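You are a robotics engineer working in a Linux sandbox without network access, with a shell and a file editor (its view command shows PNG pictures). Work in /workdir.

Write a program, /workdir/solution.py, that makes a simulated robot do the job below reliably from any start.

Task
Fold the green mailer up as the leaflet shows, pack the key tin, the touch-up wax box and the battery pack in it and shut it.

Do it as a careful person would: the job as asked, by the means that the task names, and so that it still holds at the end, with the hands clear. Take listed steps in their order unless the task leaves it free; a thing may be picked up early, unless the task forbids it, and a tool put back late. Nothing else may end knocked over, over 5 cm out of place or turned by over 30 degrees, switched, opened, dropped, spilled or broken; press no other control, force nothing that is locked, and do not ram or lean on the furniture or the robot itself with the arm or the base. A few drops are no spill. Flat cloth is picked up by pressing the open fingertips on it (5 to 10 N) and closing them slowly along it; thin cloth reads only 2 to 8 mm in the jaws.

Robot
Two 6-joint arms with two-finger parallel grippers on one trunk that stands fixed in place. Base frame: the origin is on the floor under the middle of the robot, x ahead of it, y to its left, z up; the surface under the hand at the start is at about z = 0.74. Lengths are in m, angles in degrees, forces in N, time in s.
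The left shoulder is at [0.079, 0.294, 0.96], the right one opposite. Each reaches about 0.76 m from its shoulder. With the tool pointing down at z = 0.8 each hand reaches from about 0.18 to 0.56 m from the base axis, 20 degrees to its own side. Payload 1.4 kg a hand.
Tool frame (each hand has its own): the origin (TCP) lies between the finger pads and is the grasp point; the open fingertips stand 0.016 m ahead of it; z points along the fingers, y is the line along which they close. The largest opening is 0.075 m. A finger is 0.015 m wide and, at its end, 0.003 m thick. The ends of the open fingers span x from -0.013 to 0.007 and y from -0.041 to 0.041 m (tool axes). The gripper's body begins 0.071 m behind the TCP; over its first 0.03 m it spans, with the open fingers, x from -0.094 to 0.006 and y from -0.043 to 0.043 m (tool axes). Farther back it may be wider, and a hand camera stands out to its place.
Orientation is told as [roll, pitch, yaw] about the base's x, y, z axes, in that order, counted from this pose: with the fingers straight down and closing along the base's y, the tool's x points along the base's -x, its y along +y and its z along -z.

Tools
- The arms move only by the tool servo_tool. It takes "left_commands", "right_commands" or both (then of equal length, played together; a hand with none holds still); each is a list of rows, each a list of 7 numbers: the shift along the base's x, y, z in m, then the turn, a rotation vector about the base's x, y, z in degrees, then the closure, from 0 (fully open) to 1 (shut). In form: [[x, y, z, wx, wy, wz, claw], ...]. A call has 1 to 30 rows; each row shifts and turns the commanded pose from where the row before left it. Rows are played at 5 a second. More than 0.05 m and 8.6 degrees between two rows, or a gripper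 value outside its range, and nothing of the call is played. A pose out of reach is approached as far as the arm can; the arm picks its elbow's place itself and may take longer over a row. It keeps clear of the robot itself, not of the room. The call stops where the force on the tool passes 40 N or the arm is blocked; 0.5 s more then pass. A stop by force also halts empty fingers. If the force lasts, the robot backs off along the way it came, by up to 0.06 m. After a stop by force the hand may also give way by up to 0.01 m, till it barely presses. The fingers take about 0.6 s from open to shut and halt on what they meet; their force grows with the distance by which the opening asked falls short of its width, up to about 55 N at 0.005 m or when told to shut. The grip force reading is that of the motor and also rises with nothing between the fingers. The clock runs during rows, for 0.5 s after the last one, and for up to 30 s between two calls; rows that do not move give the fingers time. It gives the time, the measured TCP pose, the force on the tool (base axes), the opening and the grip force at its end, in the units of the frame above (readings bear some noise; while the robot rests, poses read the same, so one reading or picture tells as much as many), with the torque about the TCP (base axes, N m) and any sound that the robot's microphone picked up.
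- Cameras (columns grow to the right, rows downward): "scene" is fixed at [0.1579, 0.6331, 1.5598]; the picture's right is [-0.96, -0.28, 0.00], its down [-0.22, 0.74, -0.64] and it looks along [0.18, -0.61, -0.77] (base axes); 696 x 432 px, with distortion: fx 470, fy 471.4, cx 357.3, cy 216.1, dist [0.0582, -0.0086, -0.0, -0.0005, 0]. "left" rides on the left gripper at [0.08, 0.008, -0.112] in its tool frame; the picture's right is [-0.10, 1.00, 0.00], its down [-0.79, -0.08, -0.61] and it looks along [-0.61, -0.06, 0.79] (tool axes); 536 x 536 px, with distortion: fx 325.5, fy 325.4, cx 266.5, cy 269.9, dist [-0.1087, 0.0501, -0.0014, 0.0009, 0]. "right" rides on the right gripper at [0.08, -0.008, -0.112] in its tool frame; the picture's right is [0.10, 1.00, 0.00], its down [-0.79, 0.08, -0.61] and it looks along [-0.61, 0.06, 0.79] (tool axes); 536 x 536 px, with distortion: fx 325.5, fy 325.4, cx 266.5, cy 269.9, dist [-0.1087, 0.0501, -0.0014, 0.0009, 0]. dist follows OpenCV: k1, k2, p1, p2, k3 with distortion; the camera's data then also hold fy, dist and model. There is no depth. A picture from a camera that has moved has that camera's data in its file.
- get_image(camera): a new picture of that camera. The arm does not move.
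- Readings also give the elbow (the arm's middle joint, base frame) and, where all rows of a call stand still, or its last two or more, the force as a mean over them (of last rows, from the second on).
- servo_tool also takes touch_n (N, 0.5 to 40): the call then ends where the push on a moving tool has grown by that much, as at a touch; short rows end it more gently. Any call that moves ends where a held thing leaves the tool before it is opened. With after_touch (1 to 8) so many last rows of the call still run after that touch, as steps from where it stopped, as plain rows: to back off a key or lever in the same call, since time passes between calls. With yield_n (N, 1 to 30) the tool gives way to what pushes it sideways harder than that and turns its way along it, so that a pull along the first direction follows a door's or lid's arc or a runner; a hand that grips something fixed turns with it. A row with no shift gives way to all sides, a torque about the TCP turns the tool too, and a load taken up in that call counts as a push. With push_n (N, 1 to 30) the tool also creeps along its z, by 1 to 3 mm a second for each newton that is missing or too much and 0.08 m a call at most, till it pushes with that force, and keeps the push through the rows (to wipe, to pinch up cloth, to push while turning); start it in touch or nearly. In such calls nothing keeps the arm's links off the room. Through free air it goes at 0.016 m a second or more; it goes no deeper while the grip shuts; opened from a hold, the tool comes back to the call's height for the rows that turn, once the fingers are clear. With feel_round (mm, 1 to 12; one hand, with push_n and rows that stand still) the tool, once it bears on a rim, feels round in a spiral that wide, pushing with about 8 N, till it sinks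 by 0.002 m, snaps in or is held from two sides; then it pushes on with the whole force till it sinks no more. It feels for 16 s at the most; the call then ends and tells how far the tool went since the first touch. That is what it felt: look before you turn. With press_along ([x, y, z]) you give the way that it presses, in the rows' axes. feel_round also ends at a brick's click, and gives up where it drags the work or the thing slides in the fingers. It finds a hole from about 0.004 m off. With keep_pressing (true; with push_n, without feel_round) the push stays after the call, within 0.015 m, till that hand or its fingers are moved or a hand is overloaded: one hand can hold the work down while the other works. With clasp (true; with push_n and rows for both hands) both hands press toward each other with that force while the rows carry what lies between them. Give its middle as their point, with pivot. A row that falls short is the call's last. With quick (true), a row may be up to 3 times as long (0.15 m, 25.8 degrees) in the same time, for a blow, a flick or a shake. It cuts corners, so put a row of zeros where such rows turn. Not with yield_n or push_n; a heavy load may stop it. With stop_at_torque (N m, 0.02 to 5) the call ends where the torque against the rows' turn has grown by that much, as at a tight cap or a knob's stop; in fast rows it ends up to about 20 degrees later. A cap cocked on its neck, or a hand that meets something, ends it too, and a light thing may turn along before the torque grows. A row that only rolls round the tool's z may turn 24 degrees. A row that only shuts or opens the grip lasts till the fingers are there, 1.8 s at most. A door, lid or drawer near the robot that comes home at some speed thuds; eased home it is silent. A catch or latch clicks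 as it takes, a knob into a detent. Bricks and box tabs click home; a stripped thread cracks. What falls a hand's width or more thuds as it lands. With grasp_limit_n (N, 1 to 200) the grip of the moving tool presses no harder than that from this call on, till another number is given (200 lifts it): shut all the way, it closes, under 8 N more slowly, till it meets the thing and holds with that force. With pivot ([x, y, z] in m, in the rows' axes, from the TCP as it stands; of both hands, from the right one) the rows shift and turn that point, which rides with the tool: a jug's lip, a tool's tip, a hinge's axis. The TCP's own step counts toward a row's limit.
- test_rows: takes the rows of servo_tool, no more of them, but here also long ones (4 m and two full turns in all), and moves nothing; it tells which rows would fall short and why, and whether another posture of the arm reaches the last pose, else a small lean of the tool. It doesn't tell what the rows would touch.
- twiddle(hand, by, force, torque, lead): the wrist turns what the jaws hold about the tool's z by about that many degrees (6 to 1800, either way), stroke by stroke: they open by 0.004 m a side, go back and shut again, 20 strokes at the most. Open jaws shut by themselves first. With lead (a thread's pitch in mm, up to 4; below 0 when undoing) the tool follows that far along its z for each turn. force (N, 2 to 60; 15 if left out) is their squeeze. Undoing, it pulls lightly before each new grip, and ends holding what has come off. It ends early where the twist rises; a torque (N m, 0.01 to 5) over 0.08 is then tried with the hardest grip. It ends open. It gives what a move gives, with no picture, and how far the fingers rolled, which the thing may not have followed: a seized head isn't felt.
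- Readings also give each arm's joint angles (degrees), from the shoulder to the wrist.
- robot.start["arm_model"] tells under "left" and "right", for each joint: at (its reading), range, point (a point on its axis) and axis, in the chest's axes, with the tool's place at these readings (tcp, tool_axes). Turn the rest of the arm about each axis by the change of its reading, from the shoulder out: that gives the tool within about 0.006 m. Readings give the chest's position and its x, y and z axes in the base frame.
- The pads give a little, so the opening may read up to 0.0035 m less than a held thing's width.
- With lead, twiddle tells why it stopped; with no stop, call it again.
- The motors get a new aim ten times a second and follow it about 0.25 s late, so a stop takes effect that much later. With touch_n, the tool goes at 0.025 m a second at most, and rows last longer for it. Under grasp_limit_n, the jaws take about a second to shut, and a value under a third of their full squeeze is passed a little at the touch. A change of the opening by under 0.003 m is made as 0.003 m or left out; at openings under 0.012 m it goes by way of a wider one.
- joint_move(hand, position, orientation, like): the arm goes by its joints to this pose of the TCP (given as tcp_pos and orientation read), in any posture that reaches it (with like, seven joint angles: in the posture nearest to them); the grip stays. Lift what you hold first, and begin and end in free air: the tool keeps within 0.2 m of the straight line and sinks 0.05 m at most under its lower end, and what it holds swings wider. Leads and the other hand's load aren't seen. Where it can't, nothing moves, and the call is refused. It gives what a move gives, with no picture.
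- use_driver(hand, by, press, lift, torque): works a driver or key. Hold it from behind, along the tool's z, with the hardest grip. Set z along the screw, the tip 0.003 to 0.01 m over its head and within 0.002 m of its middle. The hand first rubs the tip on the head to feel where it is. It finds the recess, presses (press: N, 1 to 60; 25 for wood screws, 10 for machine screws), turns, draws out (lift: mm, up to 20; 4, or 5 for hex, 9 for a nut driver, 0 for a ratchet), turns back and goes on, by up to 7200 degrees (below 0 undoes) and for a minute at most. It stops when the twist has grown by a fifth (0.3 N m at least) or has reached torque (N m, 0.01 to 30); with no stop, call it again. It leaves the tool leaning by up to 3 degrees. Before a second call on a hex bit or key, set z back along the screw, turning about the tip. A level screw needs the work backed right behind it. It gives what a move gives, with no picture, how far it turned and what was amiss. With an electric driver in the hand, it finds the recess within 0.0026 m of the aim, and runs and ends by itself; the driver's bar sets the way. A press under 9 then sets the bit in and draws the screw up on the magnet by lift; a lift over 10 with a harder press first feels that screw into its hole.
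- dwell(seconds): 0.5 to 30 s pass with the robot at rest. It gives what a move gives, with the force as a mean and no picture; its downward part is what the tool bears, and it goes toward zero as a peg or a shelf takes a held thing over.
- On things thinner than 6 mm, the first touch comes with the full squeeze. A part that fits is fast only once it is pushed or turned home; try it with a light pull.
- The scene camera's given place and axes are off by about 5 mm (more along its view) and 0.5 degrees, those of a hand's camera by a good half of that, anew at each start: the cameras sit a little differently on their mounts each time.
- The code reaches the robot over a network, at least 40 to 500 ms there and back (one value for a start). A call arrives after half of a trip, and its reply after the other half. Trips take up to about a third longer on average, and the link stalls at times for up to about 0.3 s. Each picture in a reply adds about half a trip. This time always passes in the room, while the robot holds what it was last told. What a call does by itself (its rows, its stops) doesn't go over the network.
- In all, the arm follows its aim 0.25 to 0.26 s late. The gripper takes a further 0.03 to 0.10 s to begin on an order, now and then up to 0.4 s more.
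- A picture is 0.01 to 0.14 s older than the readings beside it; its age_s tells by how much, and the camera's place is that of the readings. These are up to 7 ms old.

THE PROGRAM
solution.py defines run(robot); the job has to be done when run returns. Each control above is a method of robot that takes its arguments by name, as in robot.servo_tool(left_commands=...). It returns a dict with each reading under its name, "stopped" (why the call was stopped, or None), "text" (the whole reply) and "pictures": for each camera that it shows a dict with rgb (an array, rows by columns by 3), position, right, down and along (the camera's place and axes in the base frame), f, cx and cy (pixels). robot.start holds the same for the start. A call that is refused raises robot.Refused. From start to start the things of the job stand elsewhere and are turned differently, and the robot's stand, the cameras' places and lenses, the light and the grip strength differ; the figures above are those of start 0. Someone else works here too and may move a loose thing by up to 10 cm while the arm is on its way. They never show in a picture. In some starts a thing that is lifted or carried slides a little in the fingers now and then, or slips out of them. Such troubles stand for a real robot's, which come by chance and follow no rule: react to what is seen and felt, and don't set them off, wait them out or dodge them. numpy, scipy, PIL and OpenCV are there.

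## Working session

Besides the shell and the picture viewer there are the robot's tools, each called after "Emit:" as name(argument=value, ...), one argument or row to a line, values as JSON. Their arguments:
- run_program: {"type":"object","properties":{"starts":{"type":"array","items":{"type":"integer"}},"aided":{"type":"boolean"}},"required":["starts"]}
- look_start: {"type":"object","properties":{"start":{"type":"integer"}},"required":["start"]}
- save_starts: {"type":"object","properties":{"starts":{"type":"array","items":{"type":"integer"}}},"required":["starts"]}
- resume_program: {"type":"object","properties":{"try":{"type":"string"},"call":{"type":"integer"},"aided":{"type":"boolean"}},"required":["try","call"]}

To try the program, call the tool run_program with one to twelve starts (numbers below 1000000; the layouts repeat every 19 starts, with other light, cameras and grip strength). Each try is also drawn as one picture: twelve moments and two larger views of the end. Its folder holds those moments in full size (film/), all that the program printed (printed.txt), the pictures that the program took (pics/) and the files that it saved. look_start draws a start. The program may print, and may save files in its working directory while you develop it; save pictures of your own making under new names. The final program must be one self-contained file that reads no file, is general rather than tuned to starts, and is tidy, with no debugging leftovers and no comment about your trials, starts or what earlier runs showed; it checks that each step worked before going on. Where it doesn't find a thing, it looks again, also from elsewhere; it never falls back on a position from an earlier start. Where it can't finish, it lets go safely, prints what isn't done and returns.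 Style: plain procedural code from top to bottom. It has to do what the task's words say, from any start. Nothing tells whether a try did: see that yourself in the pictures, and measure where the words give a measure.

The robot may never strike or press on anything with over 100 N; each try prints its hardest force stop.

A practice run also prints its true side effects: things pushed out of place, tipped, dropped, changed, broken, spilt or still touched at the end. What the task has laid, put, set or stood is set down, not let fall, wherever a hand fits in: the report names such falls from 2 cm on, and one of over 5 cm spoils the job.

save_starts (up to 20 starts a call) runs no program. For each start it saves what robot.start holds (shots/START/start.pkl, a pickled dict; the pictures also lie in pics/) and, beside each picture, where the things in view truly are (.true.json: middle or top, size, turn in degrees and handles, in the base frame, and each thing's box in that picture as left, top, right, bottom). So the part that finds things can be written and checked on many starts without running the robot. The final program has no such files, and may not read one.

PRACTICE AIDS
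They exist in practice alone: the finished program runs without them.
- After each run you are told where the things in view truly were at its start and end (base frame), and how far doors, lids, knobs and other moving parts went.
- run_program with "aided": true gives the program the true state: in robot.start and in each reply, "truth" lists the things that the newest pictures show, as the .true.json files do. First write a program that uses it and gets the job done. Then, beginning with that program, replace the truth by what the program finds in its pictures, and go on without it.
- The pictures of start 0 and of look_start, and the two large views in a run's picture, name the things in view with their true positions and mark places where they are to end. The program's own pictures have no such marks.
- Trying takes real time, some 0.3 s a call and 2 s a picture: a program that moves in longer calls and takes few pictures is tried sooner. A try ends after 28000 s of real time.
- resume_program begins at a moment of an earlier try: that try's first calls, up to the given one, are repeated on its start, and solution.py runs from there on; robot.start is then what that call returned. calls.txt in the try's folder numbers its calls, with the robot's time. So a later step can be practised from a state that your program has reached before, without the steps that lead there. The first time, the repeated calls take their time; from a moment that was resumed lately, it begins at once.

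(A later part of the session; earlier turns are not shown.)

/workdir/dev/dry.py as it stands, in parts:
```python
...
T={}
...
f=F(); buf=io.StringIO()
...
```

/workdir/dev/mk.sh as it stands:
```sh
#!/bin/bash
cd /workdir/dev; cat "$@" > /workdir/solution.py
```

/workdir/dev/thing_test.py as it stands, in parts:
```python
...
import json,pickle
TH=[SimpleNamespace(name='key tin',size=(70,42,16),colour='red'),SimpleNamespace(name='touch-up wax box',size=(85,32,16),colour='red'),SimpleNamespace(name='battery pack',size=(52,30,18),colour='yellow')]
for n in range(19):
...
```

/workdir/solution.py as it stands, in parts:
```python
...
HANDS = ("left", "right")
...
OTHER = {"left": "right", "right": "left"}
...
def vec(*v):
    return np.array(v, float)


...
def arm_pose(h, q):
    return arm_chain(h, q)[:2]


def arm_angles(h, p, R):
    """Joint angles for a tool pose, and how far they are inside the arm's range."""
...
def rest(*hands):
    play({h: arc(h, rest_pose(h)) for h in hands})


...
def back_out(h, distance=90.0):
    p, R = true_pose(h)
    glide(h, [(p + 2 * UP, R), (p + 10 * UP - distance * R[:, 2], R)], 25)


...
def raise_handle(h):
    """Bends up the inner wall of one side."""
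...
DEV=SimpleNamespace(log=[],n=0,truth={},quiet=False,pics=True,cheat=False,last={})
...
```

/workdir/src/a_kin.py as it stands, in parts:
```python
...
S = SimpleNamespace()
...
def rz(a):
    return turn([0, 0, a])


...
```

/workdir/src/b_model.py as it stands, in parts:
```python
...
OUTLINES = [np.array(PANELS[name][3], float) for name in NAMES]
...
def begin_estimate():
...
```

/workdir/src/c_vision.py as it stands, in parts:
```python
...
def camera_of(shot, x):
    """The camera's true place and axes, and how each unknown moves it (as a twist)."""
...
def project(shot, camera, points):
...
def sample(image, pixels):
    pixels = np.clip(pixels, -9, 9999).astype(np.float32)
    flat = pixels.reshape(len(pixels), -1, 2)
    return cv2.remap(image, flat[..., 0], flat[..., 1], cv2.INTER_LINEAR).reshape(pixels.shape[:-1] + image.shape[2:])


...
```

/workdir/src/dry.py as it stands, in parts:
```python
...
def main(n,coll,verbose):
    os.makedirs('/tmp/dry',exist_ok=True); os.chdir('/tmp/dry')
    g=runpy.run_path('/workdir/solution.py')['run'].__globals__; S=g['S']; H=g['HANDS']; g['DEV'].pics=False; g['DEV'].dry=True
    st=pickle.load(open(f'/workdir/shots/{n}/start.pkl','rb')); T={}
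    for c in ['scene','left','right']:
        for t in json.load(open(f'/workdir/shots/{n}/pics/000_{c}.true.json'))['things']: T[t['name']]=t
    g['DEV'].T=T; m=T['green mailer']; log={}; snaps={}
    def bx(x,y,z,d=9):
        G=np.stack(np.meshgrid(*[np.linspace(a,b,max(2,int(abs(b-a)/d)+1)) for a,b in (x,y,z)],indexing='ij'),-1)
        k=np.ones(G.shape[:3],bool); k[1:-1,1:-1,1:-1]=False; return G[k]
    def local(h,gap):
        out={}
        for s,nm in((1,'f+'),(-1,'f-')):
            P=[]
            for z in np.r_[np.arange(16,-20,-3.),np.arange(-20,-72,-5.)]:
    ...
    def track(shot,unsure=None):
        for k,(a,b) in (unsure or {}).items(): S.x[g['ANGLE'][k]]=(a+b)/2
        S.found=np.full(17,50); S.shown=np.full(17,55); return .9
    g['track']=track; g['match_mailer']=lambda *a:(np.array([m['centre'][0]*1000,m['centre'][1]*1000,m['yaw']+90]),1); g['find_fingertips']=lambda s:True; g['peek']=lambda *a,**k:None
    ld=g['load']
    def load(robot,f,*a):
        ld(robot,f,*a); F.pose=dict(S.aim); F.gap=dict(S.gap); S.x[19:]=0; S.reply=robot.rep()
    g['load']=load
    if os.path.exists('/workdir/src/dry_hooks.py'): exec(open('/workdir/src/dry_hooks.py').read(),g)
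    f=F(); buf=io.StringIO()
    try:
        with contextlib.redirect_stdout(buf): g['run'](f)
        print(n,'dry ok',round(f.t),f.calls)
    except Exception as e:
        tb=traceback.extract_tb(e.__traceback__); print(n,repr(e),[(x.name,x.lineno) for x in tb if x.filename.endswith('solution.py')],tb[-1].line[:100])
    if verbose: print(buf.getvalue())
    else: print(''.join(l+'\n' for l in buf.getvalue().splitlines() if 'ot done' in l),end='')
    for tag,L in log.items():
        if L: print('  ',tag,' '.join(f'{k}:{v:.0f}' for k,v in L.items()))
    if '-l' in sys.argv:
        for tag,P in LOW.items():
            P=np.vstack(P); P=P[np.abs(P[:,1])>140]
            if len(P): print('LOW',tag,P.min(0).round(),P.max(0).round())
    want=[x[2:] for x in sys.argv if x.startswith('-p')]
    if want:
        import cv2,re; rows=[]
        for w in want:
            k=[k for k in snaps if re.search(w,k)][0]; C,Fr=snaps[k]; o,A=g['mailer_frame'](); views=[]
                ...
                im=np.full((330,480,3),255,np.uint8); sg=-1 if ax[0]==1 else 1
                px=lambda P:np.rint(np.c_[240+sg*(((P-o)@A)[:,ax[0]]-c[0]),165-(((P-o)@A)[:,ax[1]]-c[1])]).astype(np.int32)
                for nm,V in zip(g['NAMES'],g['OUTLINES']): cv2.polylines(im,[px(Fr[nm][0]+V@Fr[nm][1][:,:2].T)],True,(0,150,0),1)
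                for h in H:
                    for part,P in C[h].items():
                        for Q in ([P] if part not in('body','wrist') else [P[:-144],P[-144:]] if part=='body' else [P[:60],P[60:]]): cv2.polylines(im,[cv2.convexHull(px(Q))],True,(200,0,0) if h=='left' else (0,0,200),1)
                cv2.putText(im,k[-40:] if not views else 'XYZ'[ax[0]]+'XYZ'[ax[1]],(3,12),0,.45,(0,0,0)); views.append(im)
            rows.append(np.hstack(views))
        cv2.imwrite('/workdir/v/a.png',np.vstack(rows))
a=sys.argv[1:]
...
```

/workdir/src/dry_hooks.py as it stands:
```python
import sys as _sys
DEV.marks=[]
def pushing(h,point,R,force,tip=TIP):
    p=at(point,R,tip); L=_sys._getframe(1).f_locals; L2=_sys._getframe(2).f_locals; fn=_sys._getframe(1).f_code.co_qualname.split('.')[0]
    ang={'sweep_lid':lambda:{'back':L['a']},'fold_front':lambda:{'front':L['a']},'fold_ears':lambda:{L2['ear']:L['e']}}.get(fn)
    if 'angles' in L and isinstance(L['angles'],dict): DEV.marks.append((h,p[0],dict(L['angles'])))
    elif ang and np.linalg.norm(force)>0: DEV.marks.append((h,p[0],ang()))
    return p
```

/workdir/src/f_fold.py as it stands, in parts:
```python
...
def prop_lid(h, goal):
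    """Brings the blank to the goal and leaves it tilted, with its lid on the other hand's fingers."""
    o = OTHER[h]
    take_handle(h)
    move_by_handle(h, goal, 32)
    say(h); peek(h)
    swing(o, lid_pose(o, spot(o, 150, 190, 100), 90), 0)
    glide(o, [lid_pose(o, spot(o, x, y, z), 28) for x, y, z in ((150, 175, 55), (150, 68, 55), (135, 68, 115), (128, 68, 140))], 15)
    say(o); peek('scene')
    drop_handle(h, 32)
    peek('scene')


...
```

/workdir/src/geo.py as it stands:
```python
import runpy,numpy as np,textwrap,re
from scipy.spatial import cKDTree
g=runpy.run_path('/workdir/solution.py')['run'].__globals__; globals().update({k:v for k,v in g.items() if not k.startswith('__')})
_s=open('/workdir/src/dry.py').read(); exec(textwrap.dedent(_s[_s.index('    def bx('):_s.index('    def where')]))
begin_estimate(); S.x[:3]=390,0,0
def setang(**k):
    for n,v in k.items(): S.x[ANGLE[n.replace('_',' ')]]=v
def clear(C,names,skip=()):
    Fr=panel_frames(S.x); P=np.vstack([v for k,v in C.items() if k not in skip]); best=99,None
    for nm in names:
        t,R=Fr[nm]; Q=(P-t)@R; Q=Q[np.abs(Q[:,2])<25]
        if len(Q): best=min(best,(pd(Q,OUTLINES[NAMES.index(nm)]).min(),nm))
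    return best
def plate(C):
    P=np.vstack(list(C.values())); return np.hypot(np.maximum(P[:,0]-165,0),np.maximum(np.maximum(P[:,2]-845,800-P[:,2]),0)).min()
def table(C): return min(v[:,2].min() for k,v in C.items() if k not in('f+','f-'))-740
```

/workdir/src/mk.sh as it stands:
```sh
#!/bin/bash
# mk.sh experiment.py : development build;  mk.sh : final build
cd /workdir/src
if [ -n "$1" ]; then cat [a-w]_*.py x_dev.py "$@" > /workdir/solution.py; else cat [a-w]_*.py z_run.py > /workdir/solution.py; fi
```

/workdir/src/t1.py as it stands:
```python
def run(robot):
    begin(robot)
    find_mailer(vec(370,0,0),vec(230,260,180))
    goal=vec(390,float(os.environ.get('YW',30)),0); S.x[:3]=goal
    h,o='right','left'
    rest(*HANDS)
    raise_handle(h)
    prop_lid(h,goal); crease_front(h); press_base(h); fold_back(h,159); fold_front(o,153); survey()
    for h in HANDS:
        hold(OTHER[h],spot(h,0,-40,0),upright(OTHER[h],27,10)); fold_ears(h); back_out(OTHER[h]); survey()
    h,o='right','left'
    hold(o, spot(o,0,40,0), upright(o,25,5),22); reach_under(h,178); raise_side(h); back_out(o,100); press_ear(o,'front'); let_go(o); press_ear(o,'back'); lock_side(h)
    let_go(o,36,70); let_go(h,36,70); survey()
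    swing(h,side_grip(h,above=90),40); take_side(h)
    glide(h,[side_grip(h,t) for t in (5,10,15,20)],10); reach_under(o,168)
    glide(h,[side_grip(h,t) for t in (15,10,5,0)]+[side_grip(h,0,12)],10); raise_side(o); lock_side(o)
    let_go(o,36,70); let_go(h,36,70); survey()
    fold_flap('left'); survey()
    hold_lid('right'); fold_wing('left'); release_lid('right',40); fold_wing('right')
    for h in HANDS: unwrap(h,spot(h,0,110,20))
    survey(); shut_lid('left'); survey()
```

```bash
cd /workdir/src; python3 - <<'E'
s=open('t1.py').read()
s=s.replace("    h,o='right','left'\n    rest(*HANDS)\n    raise_handle(h)\n","    h=os.environ.get('HH','right'); o=OTHER[h]\n    rest(*HANDS)\n    raise_handle(h); back_out(o); rest(o)\n").replace("vec(390,float","vec(float(os.environ.get('XW',390)),float")
open('t1.py','w').write(s)
s=open('dry_hooks.py').read()
s+='''
if os.environ.get('SOFT'):
    def aim_for(h,pose):
        sp=arm_angles(h,*pose)[1]
        if sp<4:
            import traceback; k='>'.join(f.name for f in traceback.extract_stack() if f.filename.endswith('solution.py') and f.name not in('run','line','arc','glide','swing','slide'))+' '+h[0]
            DEV.reach[k]=min(DEV.reach.get(k,9),round(sp))
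        return arm_pose(h,arm_angles(h,*pose)[0])
    DEV.reach={}
    import atexit; atexit.register(lambda:print('   REACH',DEV.reach))
'''
open('dry_hooks.py','w').write(s)
E
./mk.sh t1.py; for hh in right left; do for y in -20 0 20 40 60 80; do echo "$hh $y: $(SOFT=1 HH=$hh YW=$y python3 dry.py 3 2>&1 | grep -E "REACH|Error|Trouble" | cut -c1-300)"; done; done;  SOFT=1 HH=left YW=20 python3 dry.py 3 -c -l | cut -c1-200
```

```text
right -20:    REACH {}
right 0:    REACH {}
right 20:    REACH {'prop_lid l': -7, 'fold_back l': 1}
right 40:    REACH {'prop_lid l': -19, 'fold_back l': -13}
right 60:    REACH {'prop_lid l': -31, 'fold_back l': -25}
right 80:    REACH {'prop_lid l': -42, 'fold_back l': -29, 'unwrap l': -1}
left -20:    REACH {'prop_lid r': -7, 'fold_back r': 1}
left 0:    REACH {}
left 20:    REACH {}
left 40:    REACH {}
left 60:    REACH {}
left 80:    REACH {'prop_lid r': 1, 'unwrap l': -1}
3 dry ok 362 170
   >raise_handle[hold(OTHER[h], spot(h, 0, 118, 0),] l.f-~r.wrist:25 l.f-~r.body:25
   raise_handle>pry[slide(h, path, R, tip)] l.f-~r.f+:28 l.f-~r.body:24
   pry>ease_off[glide(h, [(p, R)] + [(p + mailer_f] l.f-~r.body:24
   >back_out[glide(h, [(p + 2 * UP, R), (p + 10] l.wrist~r.wrist:18 l.body/lid:-1 l.body/Lwin:-1 l.cam/lid:-1 l.cam/flap:-0 l.body/flap:-1
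   >prop_lid[glide(o, [lid_pose(o, spot(o, x, y] r.body/table:21
   fold_back>sweep_lid[glide(h, [pose(a, crease_moment(a,] r.body/Rwin:2
   fold_back>sweep_lid[glide(h, [pose(a, 0.6 * crease_mom] r.body/Rwin:2
   >fold_front[hold(o, spot(o, 25, 55, 0), across] l.wrist/flap:3
   fold_front>back_out[glide(h, [(p + 2 * UP, R), (p + 10] l.wrist/flap:3
   >run[hold(OTHER[h],spot(h,0,-40,0),upri] l.body/Lfe:8
   >raise_side[glide(h, [roll_pose(h, *row) for r] r.body/lid:3 r.body/flap:5 r.body/Rwin:-1 r.cam/flap:2
   >press_ear[glide(h, [(*pose(start, 0, 78, 55)] l.body/flap:-1 l.body/lid:-1 l.body/Lwin:-1
   >press_ear[set_gap(h, 0, grasp_limit_n=30)] l.body/lid:-1 l.body/flap:-1 l.body/Lwin:-1
   >press_ear[glide(h, [pose(a, force) for a, fo] l.body/lid:-1 l.body/flap:-1 l.body/Lwin:-1
   >let_go[glide(h, [(p, R), (p, R, gap), (p,] l.body/lid:-1 l.body/Lwin:-0 r.body/Rfe:5 r.body/Rout:2 r.body/Rtop:0 r.body/Rinn:3 l.body/Lfe:5 l.body/Lout:2 l.body/Ltop:0 l.body/Linn:3
   >lock_side[glide(h, [roll_pose(h, *row) for r] r.body/lid:3 r.body/flap:5 r.body/Rwin:3 r.cam/flap:-1
   >lock_side[if S.clicks > 1 or not glide(h, [p] r.body/Rfe:3 l.body/Lfe:5
   fold_flap>hold_lid[glide(h, [lid_grip(h, 85), lid_gri] r.body/Rwin:7
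   fold_flap>hold_lid[set_gap(h, 0, grasp_limit_n=200)] r.body/Rwin:7
   <lambda>>release_lid[glide(h, [(p, R), (p, R, gap), (p ] r.body/Rwin:7
   fold_flap>wrap[glide(h, [(*at(on_panel("lid", hin] l.body/flap:1
   fold_flap>wrap[set_gap(h, 0, grasp_limit_n=200)] l.body/flap:1
   >hold_lid[glide(h, [lid_grip(h, 85), lid_gri] r.body/Rwin:7
   >hold_lid[set_gap(h, 0, grasp_limit_n=200)] r.body/Rwin:7
   >release_lid[glide(h, [(p, R), (p, R, gap), (p ] r.body/Rwin:7
   >shut_lid[glide(o, [at(spot(o, x, 22, z), R)] l.body~r.body:25
   >shut_lid[play({h: line(h, [lid_push(h, a, 7] l.body~r.body:23
   shut_lid>ease_off[glide(h, [(p, R)] + [(p + mailer_f] l.body~r.body:24 l.body/flap:6
LOW raise_handle>pry[slide(h, [edge + 8 * out + 14 * UP] [ -6. 191.  13.] [ 23. 251.  33.]
LOW raise_handle>pry[slide(h, [edge + 5 * out + 5 * UP,] [ -6. 188.  -5.] [ 38. 260.  34.]
LOW raise_handle>pry[slide(h, [edge + out * (5 - (prelo] [ -6. 158.  -4.] [ 38. 255.  34.]
LOW raise_handle>pry[slide(h, path, R, tip)] [ -6. 156.  -1.] [ 34. 227.  34.]
LOW prop_lid>take_handle[slide(h, [start + 8 * UP], R, oute] [ 16. 236.   7.] [ 54. 261.  33.]
LOW prop_lid>take_handle[glide(h, [(*at(spot(h, 22, y, z), ] [ 16. 154.   7.] [ 54. 249.  34.]
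LOW prop_lid>take_handle[set_gap(h, 0, grasp_limit_n=200)] [ 16. 171.  16.] [ 45. 189.  33.]
LOW prop_lid>move_by_handle[glide(h, poses, 12)] [ 13. 171.  24.] [ 33. 183.  34.]
LOW >prop_lid[glide(o, [lid_pose(o, spot(o, x, y] [ 141. -299.   21.] [ 231. -163.   34.]
LOW fold_back>sweep_lid[glide(h, [pose(a, 0.6 * crease_mom] [ 169. -201.   23.] [ 183. -170.   32.]
LOW fold_back>take_handle[slide(h, [start + 8 * UP], R, oute] [ 16. 231.   7.] [ 54. 256.  33.]
LOW fold_back>take_handle[glide(h, [(*at(spot(h, 22, y, z), ] [ 16. 154.   7.] [ 54. 246.  34.]
LOW fold_back>take_handle[set_gap(h, 0, grasp_limit_n=200)] [ 16. 171.  16.] [ 45. 189.  33.]
LOW fold_back>press_handle[glide(h, [pushing(h, spot(h, 22, 1] [ 16. 171.  16.] [ 44. 189.  34.]
LOW fold_back>sweep_lid[glide(h, [pose(a, crease_moment(a,] [ 175. -172.   32.] [ 175. -172.   32.]
LOW fold_back>drop_handle[glide(h, [(p, R), (p, R, 20), (p -] [ 16. 169.   5.] [ 68. 252.  34.]
LOW >fold_ears[glide(h, [(p, axes), pose(start, 0] [ -93. -341.   21.] [102. 341.  34.]
LOW >fold_ears[glide(h, [pose(e, np.interp(e - st] [ -83. -301.   24.] [ 91. 301.  34.]
LOW >fold_ears[glide(h, [pose(e, np.interp(e, (80] [  25. -288.   34.] [ 25. 288.  34.]
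LOW >reach_under[glide(h, [roll_pose(h, 243, 12, 45] [ -20. -316.    6.] [ 41. 316.  34.]
LOW >raise_side[glide(h, [roll_pose(h, *row) for r] [  -2. -215.   14.] [ 35. 208.  34.]
   REACH {}
```

```bash
cd /workdir/src; sed -i 's/((150, 175, 55), (150, 68, 55), (135, 68, 115)/((150, 175, 72), (150, 68, 72), (135, 68, 115)/' f_fold.py; sed -i "s|    if '-l' in sys.argv:|    if '-l' in sys.argv:\n        np.save('/tmp/low.npy',np.vstack([p for P in LOW.values() for p in P]))|" dry.py; ./mk.sh t1.py; SOFT=1 HH=left YW=20 python3 dry.py 3 -c -l >/dev/null; cat > /tmp/lay.py <<'E'
import sys; sys.path.insert(0,'/workdir/src')
from geo import *
import json,pickle
L=np.load('/tmp/low.npy'); tiles=[]
for n in range(19):
    st=pickle.load(open(f'/workdir/shots/{n}/start.pkl','rb')); T={}
    for c in ['scene','left','right']:
        for t in json.load(open(f'/workdir/shots/{n}/pics/000_{c}.true.json'))['things']: T[t['name']]=t
    begin_estimate(); S.reply=st; shots=[g['_make'](st,c) for c in ('scene','left','right')]
    k=3.2; xs=np.arange(800,130,-k); ys=np.arange(520,-500,-k); G=np.stack([*np.meshgrid(xs,ys,indexing='ij'),np.full((len(xs),len(ys)),740.)],-1)
    im=np.zeros((*G.shape[:2],3))
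    for s in shots[::-1]:
        cam=camera_of(s,S.x); px=project(s,cam,G); ok=(sample(s.clear,px)>.5)&((G-cam[0])@cam[1][:,2]>.6*np.linalg.norm(G-cam[0],axis=-1)); im[ok]=sample(s.rgb,px)[ok]
    im=(255*(im/255)**.7).astype(np.uint8).copy(); P=lambda p:np.rint(np.c_[(520-p[:,1])/k,(800-p[:,0])/k]).astype(np.int32)
    m=T['green mailer']; gy=np.clip(m['centre'][1]*1000,10,55)
    for p in P(L[L[:,2]<26][::5]+[390,gy,0]): im[np.clip(p[1],0,im.shape[0]-1),np.clip(p[0],0,im.shape[1]-1)]=(0,0,255)
    for V in OUTLINES: cv2.polylines(im,[P(V+[390,gy])],True,(0,255,255),1)
    for nm in ('key tin','touch-up wax box','battery pack'):
        t=T[nm]; V=np.array([[1,1],[1,-1],[-1,-1],[-1,1]])*np.array(t['size'][:2])*500@rz(t['yaw'])[:2,:2].T+np.array(t['centre'][:2])*1000; cv2.polylines(im,[P(V)],True,(255,0,255),1)
    cv2.putText(im,str(n),(3,16),0,.6,(255,255,0),2); tiles.append(im)
tiles.append(tiles[0]*0)
cv2.imwrite('/workdir/v/a.png',np.vstack([np.hstack(tiles[i:i+5]) for i in range(0,20,5)])[...,::-1])
E
python3 /tmp/lay.py
```

```text
(no output)
```

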